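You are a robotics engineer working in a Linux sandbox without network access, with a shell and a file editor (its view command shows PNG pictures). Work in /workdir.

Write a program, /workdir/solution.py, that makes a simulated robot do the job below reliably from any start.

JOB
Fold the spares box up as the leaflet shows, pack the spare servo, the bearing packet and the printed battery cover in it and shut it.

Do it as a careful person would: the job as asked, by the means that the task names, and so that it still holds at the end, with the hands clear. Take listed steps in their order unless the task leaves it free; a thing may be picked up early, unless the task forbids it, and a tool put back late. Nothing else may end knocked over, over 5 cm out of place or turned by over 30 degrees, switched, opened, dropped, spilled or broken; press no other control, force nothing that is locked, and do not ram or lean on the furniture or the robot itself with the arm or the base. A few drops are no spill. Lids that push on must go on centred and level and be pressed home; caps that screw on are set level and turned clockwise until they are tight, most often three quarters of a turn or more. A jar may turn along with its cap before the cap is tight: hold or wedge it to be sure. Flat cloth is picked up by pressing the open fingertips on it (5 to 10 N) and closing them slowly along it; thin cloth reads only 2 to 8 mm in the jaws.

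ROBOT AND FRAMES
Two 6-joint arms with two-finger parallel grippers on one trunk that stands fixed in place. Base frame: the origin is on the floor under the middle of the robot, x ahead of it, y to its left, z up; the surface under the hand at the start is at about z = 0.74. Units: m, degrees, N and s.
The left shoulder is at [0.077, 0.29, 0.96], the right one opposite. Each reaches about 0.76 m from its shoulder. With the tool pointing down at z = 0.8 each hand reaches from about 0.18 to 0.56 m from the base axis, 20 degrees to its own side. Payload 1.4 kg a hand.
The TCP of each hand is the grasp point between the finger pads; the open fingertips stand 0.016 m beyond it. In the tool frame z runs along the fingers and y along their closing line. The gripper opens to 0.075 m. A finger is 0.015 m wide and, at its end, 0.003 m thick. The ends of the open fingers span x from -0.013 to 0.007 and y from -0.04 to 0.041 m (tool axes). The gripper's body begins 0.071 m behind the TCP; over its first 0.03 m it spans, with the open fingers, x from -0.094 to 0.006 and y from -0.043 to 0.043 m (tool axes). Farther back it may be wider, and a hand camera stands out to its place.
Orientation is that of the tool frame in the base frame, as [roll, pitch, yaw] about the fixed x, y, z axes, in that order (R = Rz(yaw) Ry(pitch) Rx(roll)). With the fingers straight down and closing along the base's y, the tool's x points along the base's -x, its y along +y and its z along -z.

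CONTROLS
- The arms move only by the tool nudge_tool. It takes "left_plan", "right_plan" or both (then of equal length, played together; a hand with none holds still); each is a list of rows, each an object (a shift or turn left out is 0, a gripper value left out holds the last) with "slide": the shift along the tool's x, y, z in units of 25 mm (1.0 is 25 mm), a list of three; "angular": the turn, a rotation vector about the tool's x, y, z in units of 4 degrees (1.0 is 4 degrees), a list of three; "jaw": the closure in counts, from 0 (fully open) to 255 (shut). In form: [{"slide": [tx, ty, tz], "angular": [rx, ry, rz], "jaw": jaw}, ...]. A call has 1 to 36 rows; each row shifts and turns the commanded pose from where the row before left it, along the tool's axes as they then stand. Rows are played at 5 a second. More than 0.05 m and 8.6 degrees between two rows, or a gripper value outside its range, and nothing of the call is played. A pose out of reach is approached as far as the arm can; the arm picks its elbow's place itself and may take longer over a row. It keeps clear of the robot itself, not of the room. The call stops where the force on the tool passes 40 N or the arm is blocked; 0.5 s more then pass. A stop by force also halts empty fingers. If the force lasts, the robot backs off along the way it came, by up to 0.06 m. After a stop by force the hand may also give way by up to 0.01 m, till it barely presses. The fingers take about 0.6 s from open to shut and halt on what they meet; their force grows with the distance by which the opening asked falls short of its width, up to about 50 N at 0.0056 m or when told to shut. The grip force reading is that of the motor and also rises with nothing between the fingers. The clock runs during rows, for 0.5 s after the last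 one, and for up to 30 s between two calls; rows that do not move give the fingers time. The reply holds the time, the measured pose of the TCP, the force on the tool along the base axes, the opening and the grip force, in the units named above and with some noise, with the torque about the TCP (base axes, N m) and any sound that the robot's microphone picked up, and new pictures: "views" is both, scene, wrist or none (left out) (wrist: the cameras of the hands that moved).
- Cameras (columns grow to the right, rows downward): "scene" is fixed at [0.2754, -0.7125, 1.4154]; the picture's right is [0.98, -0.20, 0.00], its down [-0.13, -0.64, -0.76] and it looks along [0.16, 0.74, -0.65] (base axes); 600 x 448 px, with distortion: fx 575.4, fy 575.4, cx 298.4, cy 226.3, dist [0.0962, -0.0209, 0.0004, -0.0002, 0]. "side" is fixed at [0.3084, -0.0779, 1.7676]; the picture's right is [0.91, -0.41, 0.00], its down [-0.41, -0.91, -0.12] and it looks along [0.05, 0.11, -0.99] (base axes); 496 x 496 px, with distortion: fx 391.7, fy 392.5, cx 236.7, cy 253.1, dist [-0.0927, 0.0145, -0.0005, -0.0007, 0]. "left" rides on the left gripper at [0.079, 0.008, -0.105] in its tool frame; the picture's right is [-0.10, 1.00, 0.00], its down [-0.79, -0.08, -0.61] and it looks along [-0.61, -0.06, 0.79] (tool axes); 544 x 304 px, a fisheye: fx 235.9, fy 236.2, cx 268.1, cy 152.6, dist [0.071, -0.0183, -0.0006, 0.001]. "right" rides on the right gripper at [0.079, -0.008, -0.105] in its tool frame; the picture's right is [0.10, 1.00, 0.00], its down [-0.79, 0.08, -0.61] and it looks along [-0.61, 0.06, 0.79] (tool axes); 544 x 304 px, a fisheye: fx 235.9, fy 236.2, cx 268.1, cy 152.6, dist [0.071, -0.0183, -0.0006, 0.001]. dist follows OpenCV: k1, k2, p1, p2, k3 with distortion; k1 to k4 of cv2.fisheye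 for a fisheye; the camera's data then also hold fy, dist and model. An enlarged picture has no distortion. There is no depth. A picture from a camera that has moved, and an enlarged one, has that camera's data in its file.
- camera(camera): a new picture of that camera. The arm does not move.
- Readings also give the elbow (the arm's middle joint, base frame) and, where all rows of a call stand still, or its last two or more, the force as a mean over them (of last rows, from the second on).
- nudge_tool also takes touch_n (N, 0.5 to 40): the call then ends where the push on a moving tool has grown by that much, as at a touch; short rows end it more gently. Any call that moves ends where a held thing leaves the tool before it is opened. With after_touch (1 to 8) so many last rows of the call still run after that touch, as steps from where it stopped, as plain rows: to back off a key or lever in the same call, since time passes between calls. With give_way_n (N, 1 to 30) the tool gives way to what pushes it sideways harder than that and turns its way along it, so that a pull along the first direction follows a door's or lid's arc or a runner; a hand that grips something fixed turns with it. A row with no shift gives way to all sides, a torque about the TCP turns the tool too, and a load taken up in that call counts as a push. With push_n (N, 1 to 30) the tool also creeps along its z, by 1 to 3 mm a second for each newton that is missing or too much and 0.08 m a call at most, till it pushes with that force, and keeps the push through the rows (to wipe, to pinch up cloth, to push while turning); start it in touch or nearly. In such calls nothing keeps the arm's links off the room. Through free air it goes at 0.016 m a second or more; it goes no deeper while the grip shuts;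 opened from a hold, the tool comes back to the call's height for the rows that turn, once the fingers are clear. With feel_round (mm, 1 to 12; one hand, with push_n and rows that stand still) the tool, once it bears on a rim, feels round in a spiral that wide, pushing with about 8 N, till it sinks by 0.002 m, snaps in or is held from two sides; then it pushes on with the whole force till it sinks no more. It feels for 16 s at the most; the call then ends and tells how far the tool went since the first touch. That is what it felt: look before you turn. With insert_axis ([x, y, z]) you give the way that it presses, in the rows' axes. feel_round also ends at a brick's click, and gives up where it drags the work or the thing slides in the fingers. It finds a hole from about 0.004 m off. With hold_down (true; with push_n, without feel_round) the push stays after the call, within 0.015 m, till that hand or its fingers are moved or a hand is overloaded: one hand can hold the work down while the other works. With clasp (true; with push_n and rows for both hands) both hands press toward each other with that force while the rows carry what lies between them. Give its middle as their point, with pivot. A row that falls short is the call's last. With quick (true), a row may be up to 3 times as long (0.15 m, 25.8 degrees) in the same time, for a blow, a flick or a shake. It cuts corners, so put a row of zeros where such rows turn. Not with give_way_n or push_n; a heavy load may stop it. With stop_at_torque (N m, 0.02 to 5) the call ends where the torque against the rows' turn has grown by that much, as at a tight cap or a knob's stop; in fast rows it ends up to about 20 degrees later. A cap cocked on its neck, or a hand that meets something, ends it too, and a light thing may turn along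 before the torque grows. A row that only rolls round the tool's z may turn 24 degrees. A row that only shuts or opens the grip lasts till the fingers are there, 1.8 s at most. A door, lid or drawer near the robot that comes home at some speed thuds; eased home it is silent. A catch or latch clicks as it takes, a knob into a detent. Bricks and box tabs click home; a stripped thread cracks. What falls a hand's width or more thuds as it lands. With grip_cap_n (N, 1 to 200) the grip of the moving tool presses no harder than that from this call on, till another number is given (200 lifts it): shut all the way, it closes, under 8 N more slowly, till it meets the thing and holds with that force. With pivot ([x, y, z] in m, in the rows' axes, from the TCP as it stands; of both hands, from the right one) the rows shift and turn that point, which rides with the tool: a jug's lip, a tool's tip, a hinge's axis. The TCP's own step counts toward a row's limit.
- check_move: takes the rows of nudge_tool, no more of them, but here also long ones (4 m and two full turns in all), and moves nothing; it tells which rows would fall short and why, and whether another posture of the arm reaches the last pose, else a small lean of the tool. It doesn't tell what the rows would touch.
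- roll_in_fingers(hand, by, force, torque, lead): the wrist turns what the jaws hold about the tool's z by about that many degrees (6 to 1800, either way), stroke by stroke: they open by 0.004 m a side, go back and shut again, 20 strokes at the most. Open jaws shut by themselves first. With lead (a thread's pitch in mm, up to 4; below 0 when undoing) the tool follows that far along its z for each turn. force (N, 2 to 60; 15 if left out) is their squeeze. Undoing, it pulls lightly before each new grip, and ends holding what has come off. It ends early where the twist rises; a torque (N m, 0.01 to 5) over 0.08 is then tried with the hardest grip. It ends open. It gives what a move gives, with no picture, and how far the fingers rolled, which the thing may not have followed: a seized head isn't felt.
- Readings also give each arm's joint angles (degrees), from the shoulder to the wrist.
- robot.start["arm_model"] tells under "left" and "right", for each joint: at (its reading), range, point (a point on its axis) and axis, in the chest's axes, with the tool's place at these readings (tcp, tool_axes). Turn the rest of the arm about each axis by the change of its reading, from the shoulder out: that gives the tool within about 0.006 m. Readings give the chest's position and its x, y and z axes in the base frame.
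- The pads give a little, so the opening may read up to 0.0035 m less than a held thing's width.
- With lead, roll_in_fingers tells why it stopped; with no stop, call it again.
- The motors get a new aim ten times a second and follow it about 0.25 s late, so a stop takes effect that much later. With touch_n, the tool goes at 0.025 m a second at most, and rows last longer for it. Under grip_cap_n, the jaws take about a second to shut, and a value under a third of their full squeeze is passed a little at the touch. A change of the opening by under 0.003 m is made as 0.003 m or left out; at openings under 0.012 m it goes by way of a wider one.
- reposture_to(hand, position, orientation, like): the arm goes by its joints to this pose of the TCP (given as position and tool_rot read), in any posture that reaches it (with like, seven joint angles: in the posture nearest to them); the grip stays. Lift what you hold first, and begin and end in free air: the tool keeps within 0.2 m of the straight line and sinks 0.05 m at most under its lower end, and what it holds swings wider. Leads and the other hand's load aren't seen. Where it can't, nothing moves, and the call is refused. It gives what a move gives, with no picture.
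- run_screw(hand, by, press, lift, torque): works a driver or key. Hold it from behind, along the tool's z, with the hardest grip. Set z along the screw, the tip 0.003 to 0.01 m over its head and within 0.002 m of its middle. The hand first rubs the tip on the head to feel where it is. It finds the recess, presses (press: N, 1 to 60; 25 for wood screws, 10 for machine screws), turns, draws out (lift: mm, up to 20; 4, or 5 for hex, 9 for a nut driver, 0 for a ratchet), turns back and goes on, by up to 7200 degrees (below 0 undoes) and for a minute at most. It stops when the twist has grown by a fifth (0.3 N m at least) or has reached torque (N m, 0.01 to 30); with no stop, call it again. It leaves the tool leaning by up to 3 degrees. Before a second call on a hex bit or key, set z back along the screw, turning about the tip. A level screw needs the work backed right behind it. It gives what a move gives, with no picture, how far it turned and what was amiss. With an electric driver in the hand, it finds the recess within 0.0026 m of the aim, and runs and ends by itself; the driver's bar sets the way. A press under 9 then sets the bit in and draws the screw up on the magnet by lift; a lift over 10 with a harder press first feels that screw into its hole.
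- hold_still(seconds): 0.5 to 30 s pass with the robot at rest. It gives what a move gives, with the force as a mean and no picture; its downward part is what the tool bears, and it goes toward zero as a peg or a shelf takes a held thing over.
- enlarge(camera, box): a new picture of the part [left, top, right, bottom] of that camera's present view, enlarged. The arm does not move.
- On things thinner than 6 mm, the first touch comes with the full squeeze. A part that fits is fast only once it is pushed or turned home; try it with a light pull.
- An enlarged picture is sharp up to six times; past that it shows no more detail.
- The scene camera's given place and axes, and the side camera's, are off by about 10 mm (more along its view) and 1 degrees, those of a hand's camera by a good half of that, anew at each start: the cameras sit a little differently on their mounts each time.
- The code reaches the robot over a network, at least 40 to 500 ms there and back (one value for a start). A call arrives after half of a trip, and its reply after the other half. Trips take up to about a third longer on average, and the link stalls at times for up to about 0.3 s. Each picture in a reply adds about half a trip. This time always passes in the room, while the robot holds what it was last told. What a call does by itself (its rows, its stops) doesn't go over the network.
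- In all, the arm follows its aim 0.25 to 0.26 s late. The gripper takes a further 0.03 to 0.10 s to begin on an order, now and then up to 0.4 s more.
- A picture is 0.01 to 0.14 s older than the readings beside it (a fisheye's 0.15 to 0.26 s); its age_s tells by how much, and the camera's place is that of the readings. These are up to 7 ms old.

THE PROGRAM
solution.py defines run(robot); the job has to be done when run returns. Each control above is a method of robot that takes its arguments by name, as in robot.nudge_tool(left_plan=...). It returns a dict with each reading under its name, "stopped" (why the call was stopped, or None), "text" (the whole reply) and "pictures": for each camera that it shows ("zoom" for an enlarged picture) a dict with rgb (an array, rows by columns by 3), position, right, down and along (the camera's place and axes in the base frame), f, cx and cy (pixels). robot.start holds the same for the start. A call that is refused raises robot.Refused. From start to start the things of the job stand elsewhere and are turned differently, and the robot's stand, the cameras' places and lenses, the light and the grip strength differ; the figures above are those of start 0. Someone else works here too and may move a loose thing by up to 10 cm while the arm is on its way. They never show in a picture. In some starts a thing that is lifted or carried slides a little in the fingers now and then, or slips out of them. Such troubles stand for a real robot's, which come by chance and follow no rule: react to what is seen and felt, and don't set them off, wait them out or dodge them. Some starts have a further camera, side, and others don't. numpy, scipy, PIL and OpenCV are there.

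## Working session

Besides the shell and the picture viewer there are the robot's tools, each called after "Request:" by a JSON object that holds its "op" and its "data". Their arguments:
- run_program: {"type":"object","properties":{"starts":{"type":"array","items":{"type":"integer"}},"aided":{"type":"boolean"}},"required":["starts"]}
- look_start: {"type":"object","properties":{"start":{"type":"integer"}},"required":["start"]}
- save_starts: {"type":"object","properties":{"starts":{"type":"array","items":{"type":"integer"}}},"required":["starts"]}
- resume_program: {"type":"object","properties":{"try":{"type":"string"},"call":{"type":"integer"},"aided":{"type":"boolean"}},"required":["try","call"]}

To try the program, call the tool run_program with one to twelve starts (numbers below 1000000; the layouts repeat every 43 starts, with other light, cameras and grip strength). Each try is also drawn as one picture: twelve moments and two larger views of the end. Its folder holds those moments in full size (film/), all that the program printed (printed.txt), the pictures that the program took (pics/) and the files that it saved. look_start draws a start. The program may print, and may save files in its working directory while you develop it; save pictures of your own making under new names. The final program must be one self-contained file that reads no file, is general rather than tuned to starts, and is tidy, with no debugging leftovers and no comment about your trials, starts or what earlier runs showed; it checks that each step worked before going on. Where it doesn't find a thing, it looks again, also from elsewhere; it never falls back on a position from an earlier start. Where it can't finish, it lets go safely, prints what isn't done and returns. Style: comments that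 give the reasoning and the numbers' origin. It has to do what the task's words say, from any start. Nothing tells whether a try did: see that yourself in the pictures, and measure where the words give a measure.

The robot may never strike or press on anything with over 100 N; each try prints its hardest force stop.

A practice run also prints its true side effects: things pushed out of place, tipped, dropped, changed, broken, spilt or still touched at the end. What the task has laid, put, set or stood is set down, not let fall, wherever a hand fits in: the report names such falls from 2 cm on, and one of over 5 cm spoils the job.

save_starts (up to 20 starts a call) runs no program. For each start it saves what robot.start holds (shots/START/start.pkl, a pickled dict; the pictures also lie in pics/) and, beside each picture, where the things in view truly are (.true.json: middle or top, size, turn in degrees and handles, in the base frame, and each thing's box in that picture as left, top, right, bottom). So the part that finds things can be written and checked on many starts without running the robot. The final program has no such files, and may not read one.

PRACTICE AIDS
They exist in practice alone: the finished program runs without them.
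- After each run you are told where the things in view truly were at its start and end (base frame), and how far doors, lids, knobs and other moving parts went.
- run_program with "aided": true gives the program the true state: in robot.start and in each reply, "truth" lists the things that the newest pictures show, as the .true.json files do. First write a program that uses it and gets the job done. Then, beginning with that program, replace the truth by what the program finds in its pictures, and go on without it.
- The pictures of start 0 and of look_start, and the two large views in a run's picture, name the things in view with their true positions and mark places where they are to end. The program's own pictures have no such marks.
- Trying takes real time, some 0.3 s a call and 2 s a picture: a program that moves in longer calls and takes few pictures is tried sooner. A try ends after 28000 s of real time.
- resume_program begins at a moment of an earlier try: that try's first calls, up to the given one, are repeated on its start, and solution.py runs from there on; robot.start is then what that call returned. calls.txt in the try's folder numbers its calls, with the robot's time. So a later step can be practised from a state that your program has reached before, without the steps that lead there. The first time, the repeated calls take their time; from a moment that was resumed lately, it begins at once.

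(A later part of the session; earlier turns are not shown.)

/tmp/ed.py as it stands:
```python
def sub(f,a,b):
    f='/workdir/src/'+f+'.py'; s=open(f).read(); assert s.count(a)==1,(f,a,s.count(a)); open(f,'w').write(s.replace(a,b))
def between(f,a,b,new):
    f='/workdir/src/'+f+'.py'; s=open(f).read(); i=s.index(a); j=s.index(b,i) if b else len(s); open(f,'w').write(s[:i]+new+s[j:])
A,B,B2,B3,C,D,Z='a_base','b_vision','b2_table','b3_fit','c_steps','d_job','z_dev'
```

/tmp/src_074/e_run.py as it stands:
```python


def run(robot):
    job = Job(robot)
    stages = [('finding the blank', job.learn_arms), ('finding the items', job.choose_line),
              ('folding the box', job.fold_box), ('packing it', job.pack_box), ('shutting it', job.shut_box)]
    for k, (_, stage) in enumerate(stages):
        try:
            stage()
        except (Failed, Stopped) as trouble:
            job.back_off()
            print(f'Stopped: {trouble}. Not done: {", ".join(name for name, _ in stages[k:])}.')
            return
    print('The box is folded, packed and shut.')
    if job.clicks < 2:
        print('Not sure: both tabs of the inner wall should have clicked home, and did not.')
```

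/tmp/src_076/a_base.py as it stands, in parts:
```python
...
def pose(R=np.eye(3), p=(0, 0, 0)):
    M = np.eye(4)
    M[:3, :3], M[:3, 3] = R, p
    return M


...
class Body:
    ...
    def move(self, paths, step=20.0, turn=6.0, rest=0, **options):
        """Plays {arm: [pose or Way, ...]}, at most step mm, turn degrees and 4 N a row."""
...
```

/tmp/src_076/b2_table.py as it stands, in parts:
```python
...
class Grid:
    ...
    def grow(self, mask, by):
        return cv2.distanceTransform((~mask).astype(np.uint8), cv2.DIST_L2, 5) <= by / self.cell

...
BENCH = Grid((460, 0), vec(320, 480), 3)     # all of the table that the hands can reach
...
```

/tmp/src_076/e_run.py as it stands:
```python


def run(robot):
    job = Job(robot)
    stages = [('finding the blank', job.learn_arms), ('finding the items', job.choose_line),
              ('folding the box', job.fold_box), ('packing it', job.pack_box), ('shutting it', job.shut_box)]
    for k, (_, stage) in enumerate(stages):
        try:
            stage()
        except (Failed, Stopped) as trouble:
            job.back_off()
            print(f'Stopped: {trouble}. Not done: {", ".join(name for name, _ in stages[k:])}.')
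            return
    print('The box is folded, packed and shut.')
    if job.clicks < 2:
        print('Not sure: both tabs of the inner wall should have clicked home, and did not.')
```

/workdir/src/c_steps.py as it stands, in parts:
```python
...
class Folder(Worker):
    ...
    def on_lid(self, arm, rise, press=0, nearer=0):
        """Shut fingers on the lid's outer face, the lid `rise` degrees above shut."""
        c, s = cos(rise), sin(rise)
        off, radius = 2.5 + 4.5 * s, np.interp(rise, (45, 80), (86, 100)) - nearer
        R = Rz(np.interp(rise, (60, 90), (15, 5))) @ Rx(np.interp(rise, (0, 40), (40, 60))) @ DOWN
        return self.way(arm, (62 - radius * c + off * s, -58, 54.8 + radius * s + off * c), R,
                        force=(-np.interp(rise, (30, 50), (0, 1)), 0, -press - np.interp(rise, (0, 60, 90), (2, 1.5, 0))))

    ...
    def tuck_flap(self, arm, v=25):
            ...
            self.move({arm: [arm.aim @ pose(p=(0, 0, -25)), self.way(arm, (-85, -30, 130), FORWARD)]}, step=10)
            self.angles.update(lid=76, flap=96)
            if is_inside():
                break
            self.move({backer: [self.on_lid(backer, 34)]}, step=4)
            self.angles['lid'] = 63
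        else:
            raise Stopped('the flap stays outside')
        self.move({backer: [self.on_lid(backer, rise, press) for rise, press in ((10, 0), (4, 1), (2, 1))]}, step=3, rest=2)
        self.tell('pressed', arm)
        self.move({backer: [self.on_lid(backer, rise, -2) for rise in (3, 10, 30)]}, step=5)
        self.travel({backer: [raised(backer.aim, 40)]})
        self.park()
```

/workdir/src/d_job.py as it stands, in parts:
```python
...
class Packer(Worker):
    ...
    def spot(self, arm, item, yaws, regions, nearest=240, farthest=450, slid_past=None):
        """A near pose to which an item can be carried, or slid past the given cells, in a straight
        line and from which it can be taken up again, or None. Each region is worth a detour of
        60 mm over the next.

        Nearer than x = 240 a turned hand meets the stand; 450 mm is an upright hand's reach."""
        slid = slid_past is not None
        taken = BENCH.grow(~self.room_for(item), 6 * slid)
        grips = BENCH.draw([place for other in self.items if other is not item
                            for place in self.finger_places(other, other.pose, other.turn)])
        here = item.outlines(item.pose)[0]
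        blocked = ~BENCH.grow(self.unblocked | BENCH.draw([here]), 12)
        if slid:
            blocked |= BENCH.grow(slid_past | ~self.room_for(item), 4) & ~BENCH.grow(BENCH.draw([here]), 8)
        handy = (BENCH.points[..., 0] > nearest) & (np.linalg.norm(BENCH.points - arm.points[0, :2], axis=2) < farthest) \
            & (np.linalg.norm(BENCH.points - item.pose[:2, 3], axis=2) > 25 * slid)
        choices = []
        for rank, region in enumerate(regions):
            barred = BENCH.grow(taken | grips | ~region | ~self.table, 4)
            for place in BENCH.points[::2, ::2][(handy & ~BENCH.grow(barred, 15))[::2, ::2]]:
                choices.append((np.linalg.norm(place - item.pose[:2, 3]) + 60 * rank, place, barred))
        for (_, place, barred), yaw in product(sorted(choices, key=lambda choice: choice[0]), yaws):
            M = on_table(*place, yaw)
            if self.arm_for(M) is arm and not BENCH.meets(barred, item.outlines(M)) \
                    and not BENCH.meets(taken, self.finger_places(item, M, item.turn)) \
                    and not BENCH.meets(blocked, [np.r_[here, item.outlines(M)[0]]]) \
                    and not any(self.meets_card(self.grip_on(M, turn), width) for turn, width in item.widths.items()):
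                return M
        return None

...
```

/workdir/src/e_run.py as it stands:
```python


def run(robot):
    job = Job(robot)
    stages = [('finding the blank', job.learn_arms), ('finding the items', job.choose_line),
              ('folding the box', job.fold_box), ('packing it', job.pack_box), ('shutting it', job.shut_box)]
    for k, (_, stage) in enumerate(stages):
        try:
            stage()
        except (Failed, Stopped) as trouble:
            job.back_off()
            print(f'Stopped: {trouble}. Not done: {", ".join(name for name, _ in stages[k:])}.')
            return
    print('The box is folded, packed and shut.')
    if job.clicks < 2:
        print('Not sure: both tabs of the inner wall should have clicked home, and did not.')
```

```bash
cd /workdir && cp dev/ed.py /tmp/ed.py 2>/dev/null; cat > /tmp/e1.py <<'EOF'
from ed import *
sub(D,'''        for rank, region in enumerate(regions):
            barred = BENCH.grow(taken | grips | ~region | ~self.table, 4)
''','''        # An item lands up to 8 mm off its goal, so a place well inside a region is preferred.
        for rank, (region, margin) in enumerate(product(regions, (14, 4))):
            barred = BENCH.grow(taken | grips | ~self.table, 4) | BENCH.grow(~region, margin)
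''')
sub(D,"np.linalg.norm(place - item.pose[:2, 3]) + 60 * rank","np.linalg.norm(place - item.pose[:2, 3]) + 30 * rank")
sub(C,'''        self.move({backer: [self.on_lid(backer, rise, press) for rise, press in ((10, 0), (4, 1), (2, 1))]}, step=3, rest=2)
''','''        # The lid comes back by a degree; the flap, on the box's floor, stops it at 2.6 below level.
        self.move({backer: [self.on_lid(backer, rise, press) for rise, press in ((10, 0), (4, 1), (0, 3))]}, step=3, rest=2)
''')
EOF
cd /tmp && python3 e1.py; cd /workdir; cat src/b2_table.py; cat dev/x17.py; cat final.sh mk.sh
```

```text
# -------------------------------------------------------- what lies on the table

class Grid:
    """Square cells over a part of the table; rows run along x and columns along y."""

    def __init__(self, centre, half, cell):
        self.cell, self.origin = cell, vec(centre) - half
        self.shape = tuple((2 * np.broadcast_to(half, 2) / cell).astype(int) + 1)
        self.points = np.moveaxis(np.indices(self.shape), 0, 2) * cell + self.origin

    def room(self, height):
        return np.dstack([self.points, np.full(self.shape, TABLE + height)])

    def draw(self, outlines):
        """The cells within any of the convex outlines."""
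        mask = np.zeros(self.shape, np.uint8)
        for outline in outlines:
            cells = (vec(outline)[:, :2] - self.origin)[:, ::-1] / self.cell
            cv2.fillConvexPoly(mask, cv2.convexHull((cells * 16).round().astype(np.int32)), 1, shift=4)
        return mask > 0

    def meets(self, mask, outlines):
        return (self.draw(outlines) & mask).any()

    def grow(self, mask, by):
        return cv2.distanceTransform((~mask).astype(np.uint8), cv2.DIST_L2, 5) <= by / self.cell

    def match(self, evidence, template):
        """The best score of a template that is centred on its own origin, and where that is."""
        scores = cv2.matchTemplate(evidence.astype(np.float32), template.astype(np.float32), cv2.TM_CCORR)
        i = np.unravel_index(scores.argmax(), scores.shape)
        return scores[i] / np.abs(template).sum(), self.origin + (i + vec(template.shape) // 2) * self.cell


def oblong(length, width, u=0, v=0):
    return [(u + a * length / 2, v + b * width / 2) for a, b in ((1, 1), (1, -1), (-1, -1), (-1, 1))]


def laid(M, outline, height=0):
    return apply(M, [(*p, height) for p in outline])


def blank_outlines(box):
    return [laid(box, panel[3]) for panel in PANELS.values()]


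def match_blank(pictures, near, reach, turn):
    """The flat blank's pose, within reach mm and turn degrees of `near`, and a score up to 1."""
    grid, own = Grid(near[:2, 3], 310 + reach, 4), Grid((0, 0), 308, 4)
    evidence = np.zeros(grid.shape)
    for picture in pictures:
        warmth, green, bright, _ = np.moveaxis(picture.seen(grid.room(CARD)), 2, 0)
        known = (bright > 70) & (np.abs(green) < 0.08) & (np.abs(warmth - 0.07) < 0.2)
        if known.sum() > 500:
            # Only tan card and grey table are left; the light's cast shifts both alike.
            middle = np.mean(np.percentile(warmth[known], (10, 95)))
            evidence += np.clip((warmth - middle) / 0.04, -1, 1) * known
    found = []
    for yaw in yaw_of(near) + np.arange(-turn, turn + 1, 2):
        card = own.grow(own.draw(blank_outlines(pose(Rz(yaw)))), 0)
        rim = card & own.grow(~card, 30)
        score, place = grid.match(np.clip(evidence, -1, 1), rim * 1.0 - (own.grow(card, 24) & ~card))
        found.append((score, *place, yaw))
    score, *place = max(found)
    return on_table(*place), score


class Item:
    """A thing to pack: a coloured block whose length lies along its own x."""

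    def __init__(self, name, size, hues, saturation, widths, slot, label=None, tabs=None, pales=False):
        self.name, self.size, self.hues, self.saturation = name, size, hues, saturation
        self.label, self.tabs, self.pales = label, tabs, pales
        self.widths, self.turn, self.slot = widths, max(widths), slot
        self.pose = None

    def outlines(self, M):
        return [laid(M, outline) for outline in (oblong(*self.size[:2]), self.tabs) if outline]

    def evidence(self, picture, grid):
        """+1 where the cells have the item's colour, -1 where not, 0 where they are hidden."""
        points = grid.room(self.size[2])
        hue, saturation, value = picture.hsv(points)
        own = ((hue - self.hues[0]) % 360 < self.hues[1] - self.hues[0]) \
            & (saturation > self.saturation) & (value > 0.14)
        if self.pales:
            # Blur and glare turn orange to tan, and shade turns tan card to a dark orange.
            own = np.where(grid.grow(picture.shows_card(points), 8), own & (value > picture.level),
                           own | (np.abs(hue - 32) < 20) & (saturation > np.where(value > 0.9, 0.1, 0.27)) & (value > 0.3))
        if not self.label:               # close over print and slots
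            own = ~grid.grow(~grid.grow(own, 6), 6)
        return np.where(own, 1.0, -1.0 * (value > 0.14))

    def template(self, yaw, eye, grid):
        """How it looks in the plane of its top, from a camera at `eye` beside and above it."""
        M, height = pose(Rz(yaw)), self.size[2]

        def sunk(points, depth):
            return points + (eye - points) * depth / (eye[2] - height + depth)

        top = laid(M, oblong(*self.size[:2]))
        shape = grid.draw([np.r_[top, sunk(top, height)]]
                          + ([np.r_[sunk(laid(M, self.tabs), 2), sunk(laid(M, self.tabs), height - 2)]]
                             if self.tabs else []))
        label = grid.draw([laid(M, self.label)] if self.label else [])
        return 2.0 * (shape & ~label) - grid.grow(shape, 7)

    def match(self, picture, near, reach):
        """The best score (1 is perfect) and pose within reach mm of a point."""
        eye = picture.pose[:3, 3] - (*near, TABLE)
        best = (-1, near, 0)
        for cell, yaws in ((2, np.arange(0, 360 if self.label else 180, 10)), (0.8, np.arange(-6, 7, 1.5))):
            grid, own = Grid(best[1], 64 + reach, cell), Grid((0, 0), 64, cell)
            evidence = self.evidence(picture, grid)
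            best = max(((*grid.match(evidence, self.template(yaw, eye, own)), yaw) for yaw in best[2] + yaws),
                       key=lambda found: found[0])
            reach = 4
        return best[0], on_table(*best[1], best[2])

    def search(self, picture, allowed):
        """Scores and poses of all patches of about its colour and size."""
        own = BENCH.grow((self.evidence(picture, BENCH) > 0) & allowed, 3).astype(np.uint8)
        _, _, stats, centres = cv2.connectedComponentsWithStats(own)
        share = stats[:, cv2.CC_STAT_AREA] * BENCH.cell ** 2 / np.prod(self.size[:2])
        return [self.match(picture, BENCH.origin + centre[::-1] * BENCH.cell, 16)
                for centre in centres[(share > 0.5) & (share < 3.5)]]


def list_items():
    """Sizes and colours as measured in the hand cameras' pictures, and each one's width in the
    jaws by the hand's turn against it. They lie side by side in the box, at v = slot; the middle
    one goes in held by its ends (turn 90), where the fingers have room."""
    return [Item('battery cover', (72, 44, 18), (-15, 11), 0.5, {0: 44}, -47),
            Item('servo', (41, 36, 20), (200, 245), 0.4, {0: 40}, 48, oblong(35, 19, 0, -4.5), oblong(54, 3, 0, 7.5)),
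            Item('bearing packet', (56, 38, 18), (14, 30), 0.52, {0: 38, 90: 56}, 0, pales=True)]


BENCH = Grid((460, 0), vec(320, 480), 3)     # all of the table that the hands can reach


def locate(item, pictures, allowed, least=0.55):
    """Gives an item the pose within the allowed cells that fits best; False if none fits well."""
    found = [(score - np.linalg.norm(picture.pose[:3, 3] - M[:3, 3]) / 2000, M)
             for picture in pictures for score, M in item.search(picture, allowed) if score > least]
    if found:                            # among good fits the nearest camera's is the most exact
        _, item.pose = max(found, key=lambda f: f[0])
    return bool(found)


def free_table(pictures, box, items):
    """The cells of bare table around the flat blank, counting it and the items as bare.

    The table is plain grey: any edge or colour belongs to a thing or to the table's rim."""
    card = BENCH.grow(BENCH.draw(blank_outlines(box)), 9)
    feet = [foot for item in items for foot in item.outlines(item.pose)]
    busy, weights = np.zeros(BENCH.shape), np.zeros(BENCH.shape)
    for picture in pictures:
        eye = picture.pose[:3, 3]
        _, saturation, value = picture.hsv(BENCH.room(0))
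        shapes = [np.r_[foot, eye + (foot - eye) * (eye[2] - TABLE) / (eye[2] - TABLE - 20)] for foot in feet]
        known = ~BENCH.grow(value < 0.06, 9) & ~card & ~BENCH.grow(BENCH.draw(shapes), 18)
        steep = np.hypot(*np.gradient(cv2.GaussianBlur(np.log(value + 0.05), (0, 0), 0.7)))
        weight = known * (np.linalg.norm(BENCH.room(0) - eye, axis=2) / 300) ** -5
        busy += weight * np.maximum(steep / 0.045, saturation / 0.27)
        weights += weight
    busy = busy > weights
    # Specks under 300 mm2 are shadows' edges.
    _, labels, stats, _ = cv2.connectedComponentsWithStats(busy.astype(np.uint8))
    busy &= stats[labels, cv2.CC_STAT_AREA] * BENCH.cell ** 2 > 300
    # Gaps under 24 mm are closed, so that the inside of a tray does not count as table.
    labels = cv2.connectedComponents((~BENCH.grow(busy, 12)).astype(np.uint8), connectivity=4)[1]
    return BENCH.grow(labels == np.bincount(labels[card]).argmax(), 10)
def experiment(robot):
    j=begin(robot); j.learn_arms()
    if j.truth: j.X=j.box@inv(j.true_box())
    j.choose_line(); print('line',j.line)
    for it in j.items: j.told(it)
    j.save('cal'); j.place_box(335); j.save('placed')
    j.fold_box(); j.pack_box(); j.shut_box(); print('DONE')
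#!/bin/sh
# final build: no dev lines
cd /workdir; cat src/0_head.py src/a_base.py src/b_vision.py src/b2_table.py src/b3_fit.py src/c_steps.py src/d_job.py src/e_run.py | grep -vE '^\s*self\.(note|tell|told|save)\(' > ${1:-solution.py}; python3 -m py_compile ${1:-solution.py}
#!/bin/sh
cat src/a_base.py src/b_vision.py src/b2_table.py src/b3_fit.py src/c_steps.py src/d_job.py src/z_dev.py dev/$1.py > solution.py && python3 -m py_compile solution.py
```

```bash
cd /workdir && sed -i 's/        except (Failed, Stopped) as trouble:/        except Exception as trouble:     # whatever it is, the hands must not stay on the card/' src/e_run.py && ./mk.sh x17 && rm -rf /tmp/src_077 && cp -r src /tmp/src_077
```

```text
(no output)
```

Request:
{"op": "run_program", "data": {"starts": [19,20,21,22,23,24,25,26,27,28,29,30], "aided": true}}

```text
start 19: the program ran to its end; ended at 1159 s after 486 calls; force stops 0; side effects: none; picture: runs/077_start19/film.png
truly, at the start (base frame, m): spares box middle [0.408, -0.087, 0.741], turned -66.0 degrees; spare servo middle [0.241, 0.122, 0.75], turned 26.0 degrees; spares box inside top [0.409, -0.086, 0.742], turned -66.0 degrees; bearing packet middle [0.507, 0.135, 0.749], turned 111.0 degrees; printed battery cover middle [0.393, -0.267, 0.75], turned 41.0 degrees; spares box front wall middle [0.327, -0.124, 0.741], turned to -0.0 degrees (shut 90.0, open 0.0); spares box wall top middle [0.3, -0.136, 0.741], turned to 0.0 degrees (shut 90.0, open 0.0); spares box right front ear middle [0.374, -0.226, 0.741], turned to -0.0 degrees (shut 90.0, open 0.0); spares box inner wall middle [0.274, -0.148, 0.741], turned to 0.0 degrees (shut 90.0, open 0.0); spares box right side middle [0.455, -0.19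, 0.741], turned to -0.0 degrees (shut 90.0, open 0.0); spares box left front ear middle [0.281, -0.021, 0.741], turned to -0.0 degrees (shut 90.0, open 0.0); spares box left side middle [0.362, 0.016, 0.741], turned to -0.0 degrees (shut 90.0, open 0.0); spares box back wall middle [0.49, -0.05, 0.741], turned to -0.0 degrees (shut 90.0, open 0.0); spares box right back ear middle [0.536, -0.153, 0.741], turned to 0.0 degrees (shut 90.0, open 0.0); red plug middle [0.385, -0.362, 0.746], turned -90.0 degrees; spares box left back ear middle [0.442, 0.053, 0.741], turned to 0.0 degrees (shut 90.0, open 0.0)
truly, at the end (base frame, m): spares box middle [0.381, 0.01, 0.741], turned -94.0 degrees; spare servo middle [0.388, 0.054, 0.752], turned -6.0 degrees; spares box inside top [0.382, 0.01, 0.742], turned -94.0 degrees; bearing packet middle [0.384, 0.011, 0.751], turned 176.0 degrees; printed battery cover middle [0.385, -0.036, 0.751], turned 86.0 degrees; orange plug middle [0.295, -0.362, 0.746], turned -90.0 degrees; white tray middle [0.415, 0.305, 0.758], turned -90.0 degrees; red plug middle [0.385, -0.362, 0.746], turned -90.0 degrees; spares box left side middle [0.388, 0.095, 0.768], turned to 91.3 degrees (shut 90.0, open 0.0); spares box left lid wing middle [0.39, 0.09, 0.774], turned to 95.2 degrees (shut 90.0, open 0.0); spares box left front ear middle [0.326, 0.07, 0.767], turned to 89.6 degrees (shut 90.0, open 0.0); spares box right side middle [0.375, -0.076, 0.768], turned to 90.4 degrees (shut 90.0, open 0.0); spares box right lid wing middle [0.378, -0.071, 0.774], turned to 95.4 degrees (shut 90.0, open 0.0); yellow plug middle [0.25, -0.482, 0.746], turned -90.0 degrees; blue plug middle [0.34, -0.482, 0.746], turned -90.0 degrees; spares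 box wall top middle [0.321, 0.014, 0.795], turned to 86.7 degrees (shut 90.0, open 0.0)
truly, parts that move: spares box front wall turns from 90 (shut) to 0 (open) degrees: -0 at the start, -0 to 90.4 on the way, 89.5 at the end; spares box wall top turns from 90 (shut) to 0 (open) degrees: 0 at the start, 0 to 88.3 on the way, 86.7 at the end; spares box right front ear turns from 90 (shut) to 0 (open) degrees: -0 at the start, -72.6 to 162.2 on the way, 89.6 at the end; spares box inner wall turns from 90 (shut) to 0 (open) degrees: 0 at the start, 0 to 108.8 on the way, 92.5 at the end; spares box right side turns from 90 (shut) to 0 (open) degrees: -0 at the start, -0 to 163 on the way, 90.4 at the end; spares box left front ear turns from 90 (shut) to 0 (open) degrees: -0 at the start, -71.8 to 164.2 on the way, 89.6 at the end; spares box left side turns from 90 (shut) to 0 (open) degrees: -0 at the start, -0 to 162.8 on the way, 91.3 at the end; spares box back wall turns from 90 (shut) to 0 (open) degrees: -0 at the start, -1.8 to 90.5 on the way, 87.9 at the end

start 20: the program ran to its end; ended at 1238 s after 533 calls; force stops 0; side effects: none; picture: runs/077_start20/film.png
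truly, at the start (base frame, m): spares box middle [0.391, -0.121, 0.741], turned -118.0 degrees; spare servo middle [0.272, 0.094, 0.75], turned -117.0 degrees; spares box inside top [0.392, -0.121, 0.742], turned -118.0 degrees; bearing packet middle [0.427, 0.081, 0.749], turned 174.0 degrees; printed battery cover middle [0.269, -0.317, 0.749], turned -43.0 degrees; red strap reel middle [0.42, 0.44, 0.755], turned -90.0 degrees; black strap reel middle [0.3, 0.45, 0.755], turned -90.0 degrees; spares box right back ear middle [0.415, -0.262, 0.741], turned to 0.0 degrees (shut 90.0, open 0.0); spares box right side middle [0.337, -0.22, 0.741], turned to -0.0 degrees (shut 90.0, open 0.0); spares box right lid wing middle [0.499, -0.296, 0.741], turned to 0.0 degrees (shut 90.0, open 0.0); spares box back wall middle [0.469, -0.163, 0.741], turned to -0.0 degrees (shut 90.0, open 0.0); red plug middle [0.335, -0.412, 0.746], turned -90.0 degrees; spares box right front ear middle [0.259, -0.177, 0.741], turned to -0.0 degrees (shut 90.0, open 0.0); spares box lid middle [0.545, -0.204, 0.741], turned to -0.0 degrees (shut 90.0, open 0.0); orange plug middle [0.245, -0.412, 0.746], turned -90.0 degrees; spares box front wall middle [0.312, -0.078, 0.741], turned to -0.0 degrees (shut 90.0, open 0.0)
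truly, at the end (base frame, m): spares box middle [0.373, -0.036, 0.741], turned -90.0 degrees; spare servo middle [0.378, 0.015, 0.752], turned 0.0 degrees; spares box inside top [0.374, -0.036, 0.742], turned -90.0 degrees; bearing packet middle [0.372, -0.034, 0.751], turned -180.0 degrees; printed battery cover middle [0.378, -0.079, 0.751], turned -89.0 degrees; white tray middle [0.365, 0.255, 0.758], turned -90.0 degrees; red plug middle [0.335, -0.412, 0.746], turned -90.0 degrees; orange plug middle [0.245, -0.412, 0.746], turned -90.0 degrees; spares box right side middle [0.373, -0.122, 0.768], turned to 90.5 degrees (shut 90.0, open 0.0); spares box right lid wing middle [0.376, -0.117, 0.772], turned to 94.4 degrees (shut 90.0, open 0.0); spares box right front ear middle [0.313, -0.092, 0.768], turned to 89.6 degrees (shut 90.0, open 0.0); black strap reel middle [0.3, 0.45, 0.755], turned -90.0 degrees; spares box wall top middle [0.313, -0.036, 0.795], turned to 87.6 degrees (shut 90.0, open 0.0); red strap reel middle [0.42, 0.44, 0.755], turned -90.0 degrees; spares box right back ear middle [0.433, -0.093, 0.767], turned to 89.5 degrees (shut 90.0, open 0.0); spares box left side middle [0.373, 0.05, 0.768], turned to 91.2 degrees (shut 90.0, open 0.0)
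truly, parts that move: spares box right back ear turns from 90 (shut) to 0 (open) degrees: 0 at the start, -77.6 to 172.1 on the way, 89.5 at the end; spares box right side turns from 90 (shut) to 0 (open) degrees: -0 at the start, -0 to 163.3 on the way, 90.5 at the end; spares box right lid wing turns from 90 (shut) to 0 (open) degrees: 0 at the start, 0 to 172 on the way, 94.4 at the end; spares box back wall turns from 90 (shut) to 0 (open) degrees: -0 at the start, -1.7 to 90.5 on the way, 87.9 at the end; spares box right front ear turns from 90 (shut) to 0 (open) degrees: -0 at the start, -73.3 to 162.7 on the way, 89.6 at the end; spares box lid turns from 90 (shut) to 0 (open) degrees: -0 at the start, -0.3 to 94.7 on the way, 94.7 at the end; spares box front wall turns from 90 (shut) to 0 (open) degrees: -0 at the start, -0.4 to 90.4 on the way, 89.5 at the end; spares box wall top turns from 90 (shut) to 0 (open) degrees: -0 at the start, -0 to 99.2 on the way, 87.6 at the end

start 21: the program ran to its end; ended at 1036 s after 435 calls; force stops 0; side effects: none; picture: runs/077_start21/film.png
truly, at the start (base frame, m): spares box middle [0.376, 0.048, 0.741], turned -121.0 degrees; spare servo middle [0.592, 0.244, 0.75], turned -179.0 degrees; spares box inside top [0.377, 0.048, 0.742], turned -121.0 degrees; bearing packet middle [0.42, 0.248, 0.749], turned 143.0 degrees; printed battery cover middle [0.296, -0.156, 0.749], turned 92.0 degrees; spares box left front ear middle [0.358, 0.191, 0.741], turned to -0.0 degrees (shut 90.0, open 0.0); spares box right side middle [0.318, -0.048, 0.741], turned to -0.0 degrees (shut 90.0, open 0.0); spares box inner wall middle [0.25, 0.125, 0.741], turned to -0.0 degrees (shut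 90.0, open 0.0); spares box right front ear middle [0.242, -0.002, 0.741], turned to -0.0 degrees (shut 90.0, open 0.0); spares box wall top middle [0.275, 0.11, 0.741], turned to -0.0 degrees (shut 90.0, open 0.0); spares box front wall middle [0.3, 0.095, 0.741], turned to -0.0 degrees (shut 90.0, open 0.0); spares box left side middle [0.435, 0.145, 0.741], turned to -0.0 degrees (shut 90.0, open 0.0); spares box right back ear middle [0.394, -0.094, 0.741], turned to 0.0 degrees (shut 90.0, open 0.0); white tray middle [0.415, 0.405, 0.758], turned -90.0 degrees; orange plug middle [0.295, -0.262, 0.746], turned -90.0 degrees; spares box back wall middle [0.452, 0.002, 0.741], turned to -0.0 degrees (shut 90.0, open 0.0)
truly, at the end (base frame, m): spares box middle [0.364, 0.028, 0.741], turned -88.0 degrees; spare servo middle [0.367, 0.081, 0.752], turned -178.0 degrees; spares box inside top [0.365, 0.028, 0.742], turned -88.0 degrees; bearing packet middle [0.364, 0.032, 0.751], turned 2.0 degrees; printed battery cover middle [0.373, -0.018, 0.751], turned 90.0 degrees; orange plug middle [0.295, -0.262, 0.746], turned -90.0 degrees; red plug middle [0.385, -0.262, 0.746], turned -90.0 degrees; yellow plug middle [0.25, -0.382, 0.746], turned -90.0 degrees; blue plug middle [0.34, -0.382, 0.746], turned -90.0 degrees; spares box left side middle [0.361, 0.114, 0.768], turned to 90.3 degrees (shut 90.0, open 0.0); spares box left lid wing middle [0.364, 0.109, 0.772], turned to 94.1 degrees (shut 90.0, open 0.0); spares box left front ear middle [0.302, 0.082, 0.768], turned to 89.6 degrees (shut 90.0, open 0.0); white tray middle [0.415, 0.405, 0.758], turned -90.0 degrees; spares box right side middle [0.368, -0.058, 0.768], turned to 89.6 degrees (shut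 90.0, open 0.0); spares box right lid wing middle [0.371, -0.053, 0.772], turned to 94.5 degrees (shut 90.0, open 0.0); spares box right front ear middle [0.307, -0.032, 0.768], turned to 89.6 degrees (shut 90.0, open 0.0)
truly, parts that move: spares box left front ear turns from 90 (shut) to 0 (open) degrees: -0 at the start, -72.4 to 163.8 on the way, 89.6 at the end; spares box right side turns from 90 (shut) to 0 (open) degrees: -0 at the start, -0 to 162.9 on the way, 89.6 at the end; spares box inner wall turns from 90 (shut) to 0 (open) degrees: -0 at the start, -0 to 107.3 on the way, 91.6 at the end; spares box right front ear turns from 90 (shut) to 0 (open) degrees: -0 at the start, -72.4 to 162.7 on the way, 89.6 at the end; spares box wall top turns from 90 (shut) to 0 (open) degrees: -0 at the start, -0 to 99.5 on the way, 87.6 at the end; spares box front wall turns from 90 (shut) to 0 (open) degrees: -0 at the start, -0.2 to 90.4 on the way, 89.5 at the end; spares box left side turns from 90 (shut) to 0 (open) degrees: -0 at the start, -0 to 163.1 on the way, 90.3 at the end; spares box right back ear turns from 90 (shut) to 0 (open) degrees: 0 at the start, -75.6 to 172.1 on the way, 89.5 at the end

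start 22: the program ran to its end; ended at 1069 s after 400 calls; force stops 0; side effects: none; picture: runs/077_start22/film.png
truly, at the start (base frame, m): spares box middle [0.434, -0.046, 0.741], turned -64.0 degrees; spare servo middle [0.356, 0.142, 0.75], turned -131.0 degrees; spares box inside top [0.435, -0.046, 0.742], turned -64.0 degrees; bearing packet middle [0.437, 0.14, 0.75], turned -91.0 degrees; printed battery cover middle [0.436, -0.272, 0.749], turned 74.0 degrees; spares box right front ear middle [0.404, -0.187, 0.741], turned to -0.0 degrees (shut 90.0, open 0.0); black strap reel middle [0.45, 0.5, 0.755], turned -90.0 degrees; spares box inner wall middle [0.301, -0.112, 0.741], turned to -0.0 degrees (shut 90.0, open 0.0); spares box wall top middle [0.327, -0.099, 0.741], turned to -0.0 degrees (shut 90.0, open 0.0); spares box front wall middle [0.354, -0.086, 0.741], turned to -0.0 degrees (shut 90.0, open 0.0); spares box right side middle [0.484, -0.148, 0.741], turned to -0.0 degrees (shut 90.0, open 0.0); orange plug middle [0.395, -0.362, 0.746], turned -90.0 degrees; red plug middle [0.485, -0.362, 0.746], turned -90.0 degrees; spares box left front ear middle [0.304, 0.015, 0.741], turned to 0.0 degrees (shut 90.0, open 0.0); red strap reel middle [0.57, 0.49, 0.755], turned -90.0 degrees; spares box right back ear middle [0.563, -0.108, 0.741], turned to 0.0 degrees (shut 90.0, open 0.0)
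truly, at the end (base frame, m): spares box middle [0.38, 0.004, 0.741], turned -87.0 degrees; spare servo middle [0.38, 0.053, 0.752], turned -177.0 degrees; spares box inside top [0.381, 0.004, 0.742], turned -87.0 degrees; bearing packet middle [0.381, 0.006, 0.751], turned 2.0 degrees; printed battery cover middle [0.39, -0.043, 0.751], turned 93.0 degrees; orange plug middle [0.395, -0.362, 0.746], turned -90.0 degrees; spares box right side middle [0.384, -0.082, 0.768], turned to 90.7 degrees (shut 90.0, open 0.0); spares box right lid wing middle [0.387, -0.077, 0.772], turned to 95.0 degrees (shut 90.0, open 0.0); spares box left side middle [0.376, 0.089, 0.768], turned to 91.2 degrees (shut 90.0, open 0.0); spares box left lid wing middle [0.38, 0.084, 0.772], turned to 95.1 degrees (shut 90.0, open 0.0); spares box right front ear middle [0.323, -0.055, 0.767], turned to 89.6 degrees (shut 90.0, open 0.0); spares box left front ear middle [0.318, 0.057, 0.767], turned to 89.6 degrees (shut 90.0, open 0.0); red plug middle [0.485, -0.362, 0.746], turned -90.0 degrees; yellow plug middle [0.35, -0.482, 0.746], turned -90.0 degrees; white tray middle [0.515, 0.305, 0.758], turned -90.0 degrees; spares box wall top middle [0.32, 0.001, 0.795], turned to 86.7 degrees (shut 90.0, open 0.0)
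truly, parts that move: spares box right front ear turns from 90 (shut) to 0 (open) degrees: -0 at the start, -71.6 to 162.5 on the way, 89.6 at the end; spares box inner wall turns from 90 (shut) to 0 (open) degrees: -0 at the start, -0 to 107.4 on the way, 92.6 at the end; spares box wall top turns from 90 (shut) to 0 (open) degrees: -0 at the start, -0 to 90.2 on the way, 86.7 at the end; spares box front wall turns from 90 (shut) to 0 (open) degrees: -0 at the start, -0.2 to 90.4 on the way, 89.5 at the end; spares box right side turns from 90 (shut) to 0 (open) degrees: -0 at the start, -0 to 163.3 on the way, 90.7 at the end; spares box left front ear turns from 90 (shut) to 0 (open) degrees: 0 at the start, -52.3 to 166 on the way, 89.6 at the end; spares box right back ear turns from 90 (shut) to 0 (open) degrees: 0 at the start, -72.8 to 172 on the way, 89.5 at the end; spares box left side turns from 90 (shut) to 0 (open) degrees: -0 at the start, -0 to 157.4 on the way, 91.2 at the end

start 23: the program ran to its end; ended at 1168 s after 489 calls; force stops 0; side effects: none; picture: runs/077_start23/film.png
truly, at the start (base frame, m): spares box middle [0.382, -0.027, 0.741], turned -65.0 degrees; spare servo middle [0.281, 0.134, 0.75], turned 25.0 degrees; spares box inside top [0.383, -0.026, 0.742], turned -65.0 degrees; bearing packet middle [0.198, 0.117, 0.749], turned 123.0 degrees; printed battery cover middle [0.406, -0.255, 0.749], turned 100.0 degrees; spares box left back ear middle [0.416, 0.113, 0.741], turned to 0.0 degrees (shut 90.0, open 0.0); spares box left side middle [0.335, 0.076, 0.741], turned to -0.0 degrees (shut 90.0, open 0.0); spares box right front ear middle [0.348, -0.166, 0.741], turned to -0.0 degrees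 (shut 90.0, open 0.0); white tray middle [0.365, 0.305, 0.758], turned -90.0 degrees; spares box wall top middle [0.274, -0.076, 0.741], turned to -0.0 degrees (shut 90.0, open 0.0); spares box inner wall middle [0.248, -0.088, 0.741], turned to -0.0 degrees (shut 90.0, open 0.0); spares box front wall middle [0.301, -0.064, 0.741], turned to -0.0 degrees (shut 90.0, open 0.0); spares box left lid wing middle [0.501, 0.141, 0.741], turned to 0.0 degrees (shut 90.0, open 0.0); spares box right side middle [0.429, -0.129, 0.741], turned to -0.0 degrees (shut 90.0, open 0.0); spares box left front ear middle [0.254, 0.039, 0.741], turned to -0.0 degrees (shut 90.0, open 0.0); spares box back wall middle [0.463, 0.011, 0.741], turned to -0.0 degrees (shut 90.0, open 0.0)
truly, at the end (base frame, m): spares box middle [0.384, 0.002, 0.741], turned -88.0 degrees; spare servo middle [0.383, 0.051, 0.752], turned 0.0 degrees; spares box inside top [0.385, 0.002, 0.742], turned -88.0 degrees; bearing packet middle [0.385, 0.005, 0.751], turned -178.0 degrees; printed battery cover middle [0.39, -0.044, 0.751], turned 90.0 degrees; white tray middle [0.365, 0.305, 0.758], turned -90.0 degrees; red plug middle [0.335, -0.362, 0.746], turned -90.0 degrees; orange plug middle [0.245, -0.362, 0.746], turned -90.0 degrees; spares box right side middle [0.387, -0.083, 0.768], turned to 91.3 degrees (shut 90.0, open 0.0); spares box right lid wing middle [0.389, -0.078, 0.774], turned to 95.2 degrees (shut 90.0, open 0.0); spares box right front ear middle [0.326, -0.056, 0.767], turned to 89.6 degrees (shut 90.0, open 0.0); spares box left side middle [0.381, 0.088, 0.768], turned to 91.2 degrees (shut 90.0, open 0.0); spares box left lid wing middle [0.384, 0.083, 0.774], turned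 to 94.0 degrees (shut 90.0, open 0.0); black strap reel middle [0.3, 0.5, 0.755], turned -90.0 degrees; spares box left front ear middle [0.322, 0.056, 0.767], turned to 89.6 degrees (shut 90.0, open 0.0); blue plug middle [0.29, -0.482, 0.746], turned -90.0 degrees
truly, parts that move: spares box left back ear turns from 90 (shut) to 0 (open) degrees: 0 at the start, -74 to 172.1 on the way, 90.5 at the end; spares box left side turns from 90 (shut) to 0 (open) degrees: -0 at the start, -0 to 162.9 on the way, 91.2 at the end; spares box right front ear turns from 90 (shut) to 0 (open) degrees: -0 at the start, -71.5 to 162.7 on the way, 89.6 at the end; spares box wall top turns from 90 (shut) to 0 (open) degrees: -0 at the start, -0 to 99.2 on the way, 87 at the end; spares box inner wall turns from 90 (shut) to 0 (open) degrees: -0 at the start, -0 to 107.7 on the way, 92.3 at the end; spares box front wall turns from 90 (shut) to 0 (open) degrees: -0 at the start, -0.3 to 90.4 on the way, 89.5 at the end; spares box left lid wing turns from 90 (shut) to 0 (open) degrees: 0 at the start, 0 to 172 on the way, 94 at the end; spares box right side turns from 90 (shut) to 0 (open) degrees: -0 at the start, -0 to 162.8 on the way, 91.3 at the end

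start 24: the program ran to its end; ended at 1199 s after 508 calls; force stops 0; side effects: none; picture: runs/077_start24/film.png
truly, at the start (base frame, m): spares box middle [0.413, -0.096, 0.741], turned -111.0 degrees; spare servo middle [0.367, 0.107, 0.75], turned -90.0 degrees; spares box inside top [0.415, -0.096, 0.742], turned -111.0 degrees; bearing packet middle [0.454, 0.102, 0.749], turned -85.0 degrees; printed battery cover middle [0.27, -0.334, 0.749], turned -34.0 degrees; spares box left front ear middle [0.371, 0.041, 0.741], turned to -0.0 degrees (shut 90.0, open 0.0); spares box right side middle [0.372, -0.201, 0.741], turned to -0.0 degrees (shut 90.0, open 0.0); spares box right front ear middle [0.29, -0.169, 0.741], turned to -0.0 degrees (shut 90.0, open 0.0); spares box inner wall middle [0.276, -0.042, 0.741], turned to -0.0 degrees (shut 90.0, open 0.0); spares box wall top middle [0.303, -0.053, 0.741], turned to -0.0 degrees (shut 90.0, open 0.0); spares box front wall middle [0.33, -0.064, 0.741], turned to -0.0 degrees (shut 90.0, open 0.0); spares box right back ear middle [0.455, -0.233, 0.741], turned to 0.0 degrees (shut 90.0, open 0.0); spares box left side middle [0.454, 0.009, 0.741], turned to -0.0 degrees (shut 90.0, open 0.0); white tray middle [0.415, 0.255, 0.758], turned -90.0 degrees; spares box back wall middle [0.497, -0.128, 0.741], turned to -0.0 degrees (shut 90.0, open 0.0); orange plug middle [0.295, -0.412, 0.746], turned -90.0 degrees
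truly, at the end (base frame, m): spares box middle [0.379, -0.032, 0.741], turned -91.0 degrees; spare servo middle [0.382, 0.017, 0.752], turned 0.0 degrees; spares box inside top [0.38, -0.032, 0.742], turned -91.0 degrees; bearing packet middle [0.382, -0.033, 0.751], turned -1.0 degrees; printed battery cover middle [0.384, -0.077, 0.751], turned -89.0 degrees; white tray middle [0.415, 0.255, 0.758], turned -90.0 degrees; orange plug middle [0.295, -0.412, 0.746], turned -90.0 degrees; spares box right side middle [0.378, -0.118, 0.768], turned to 90.0 degrees (shut 90.0, open 0.0); spares box right lid wing middle [0.381, -0.113, 0.774], turned to 94.8 degrees (shut 90.0, open 0.0); spares box right front ear middle [0.318, -0.089, 0.768], turned to 89.6 degrees (shut 90.0, open 0.0); red plug middle [0.385, -0.412, 0.746], turned -90.0 degrees; black strap reel middle [0.35, 0.45, 0.755], turned -90.0 degrees; spares box wall top middle [0.319, -0.032, 0.795], turned to 86.9 degrees (shut 90.0, open 0.0); spares box right back ear middle [0.438, -0.09, 0.768], turned to 90.0 degrees (shut 90.0, open 0.0); spares box lid flap middle [0.325, -0.032, 0.77], turned to 86.7 degrees (shut 90.0, open 0.0); spares box front wall middle [0.317, -0.032, 0.768], turned to 89.5 degrees (shut 90.0, open 0.0)
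truly, parts that move: spares box left front ear turns from 90 (shut) to 0 (open) degrees: -0 at the start, -68.4 to 162.8 on the way, 89.6 at the end; spares box right side turns from 90 (shut) to 0 (open) degrees: -0 at the start, -0 to 163 on the way, 90 at the end; spares box right front ear turns from 90 (shut) to 0 (open) degrees: -0 at the start, -72.4 to 161.6 on the way, 89.6 at the end; spares box inner wall turns from 90 (shut) to 0 (open) degrees: -0 at the start, -0 to 110.3 on the way, 92.3 at the end; spares box wall top turns from 90 (shut) to 0 (open) degrees: -0 at the start, -0 to 92 on the way, 86.9 at the end; spares box front wall turns from 90 (shut) to 0 (open) degrees: -0 at the start, -0.3 to 90.5 on the way, 89.5 at the end; spares box right back ear turns from 90 (shut) to 0 (open) degrees: 0 at the start, -75.8 to 172.1 on the way, 90 at the end; spares box left side turns from 90 (shut) to 0 (open) degrees: -0 at the start, -0 to 162.1 on the way, 91.2 at the end

start 25: the program ran to its end; ended at 1053 s after 381 calls; force stops 0; side effects: none; picture: runs/077_start25/film.png
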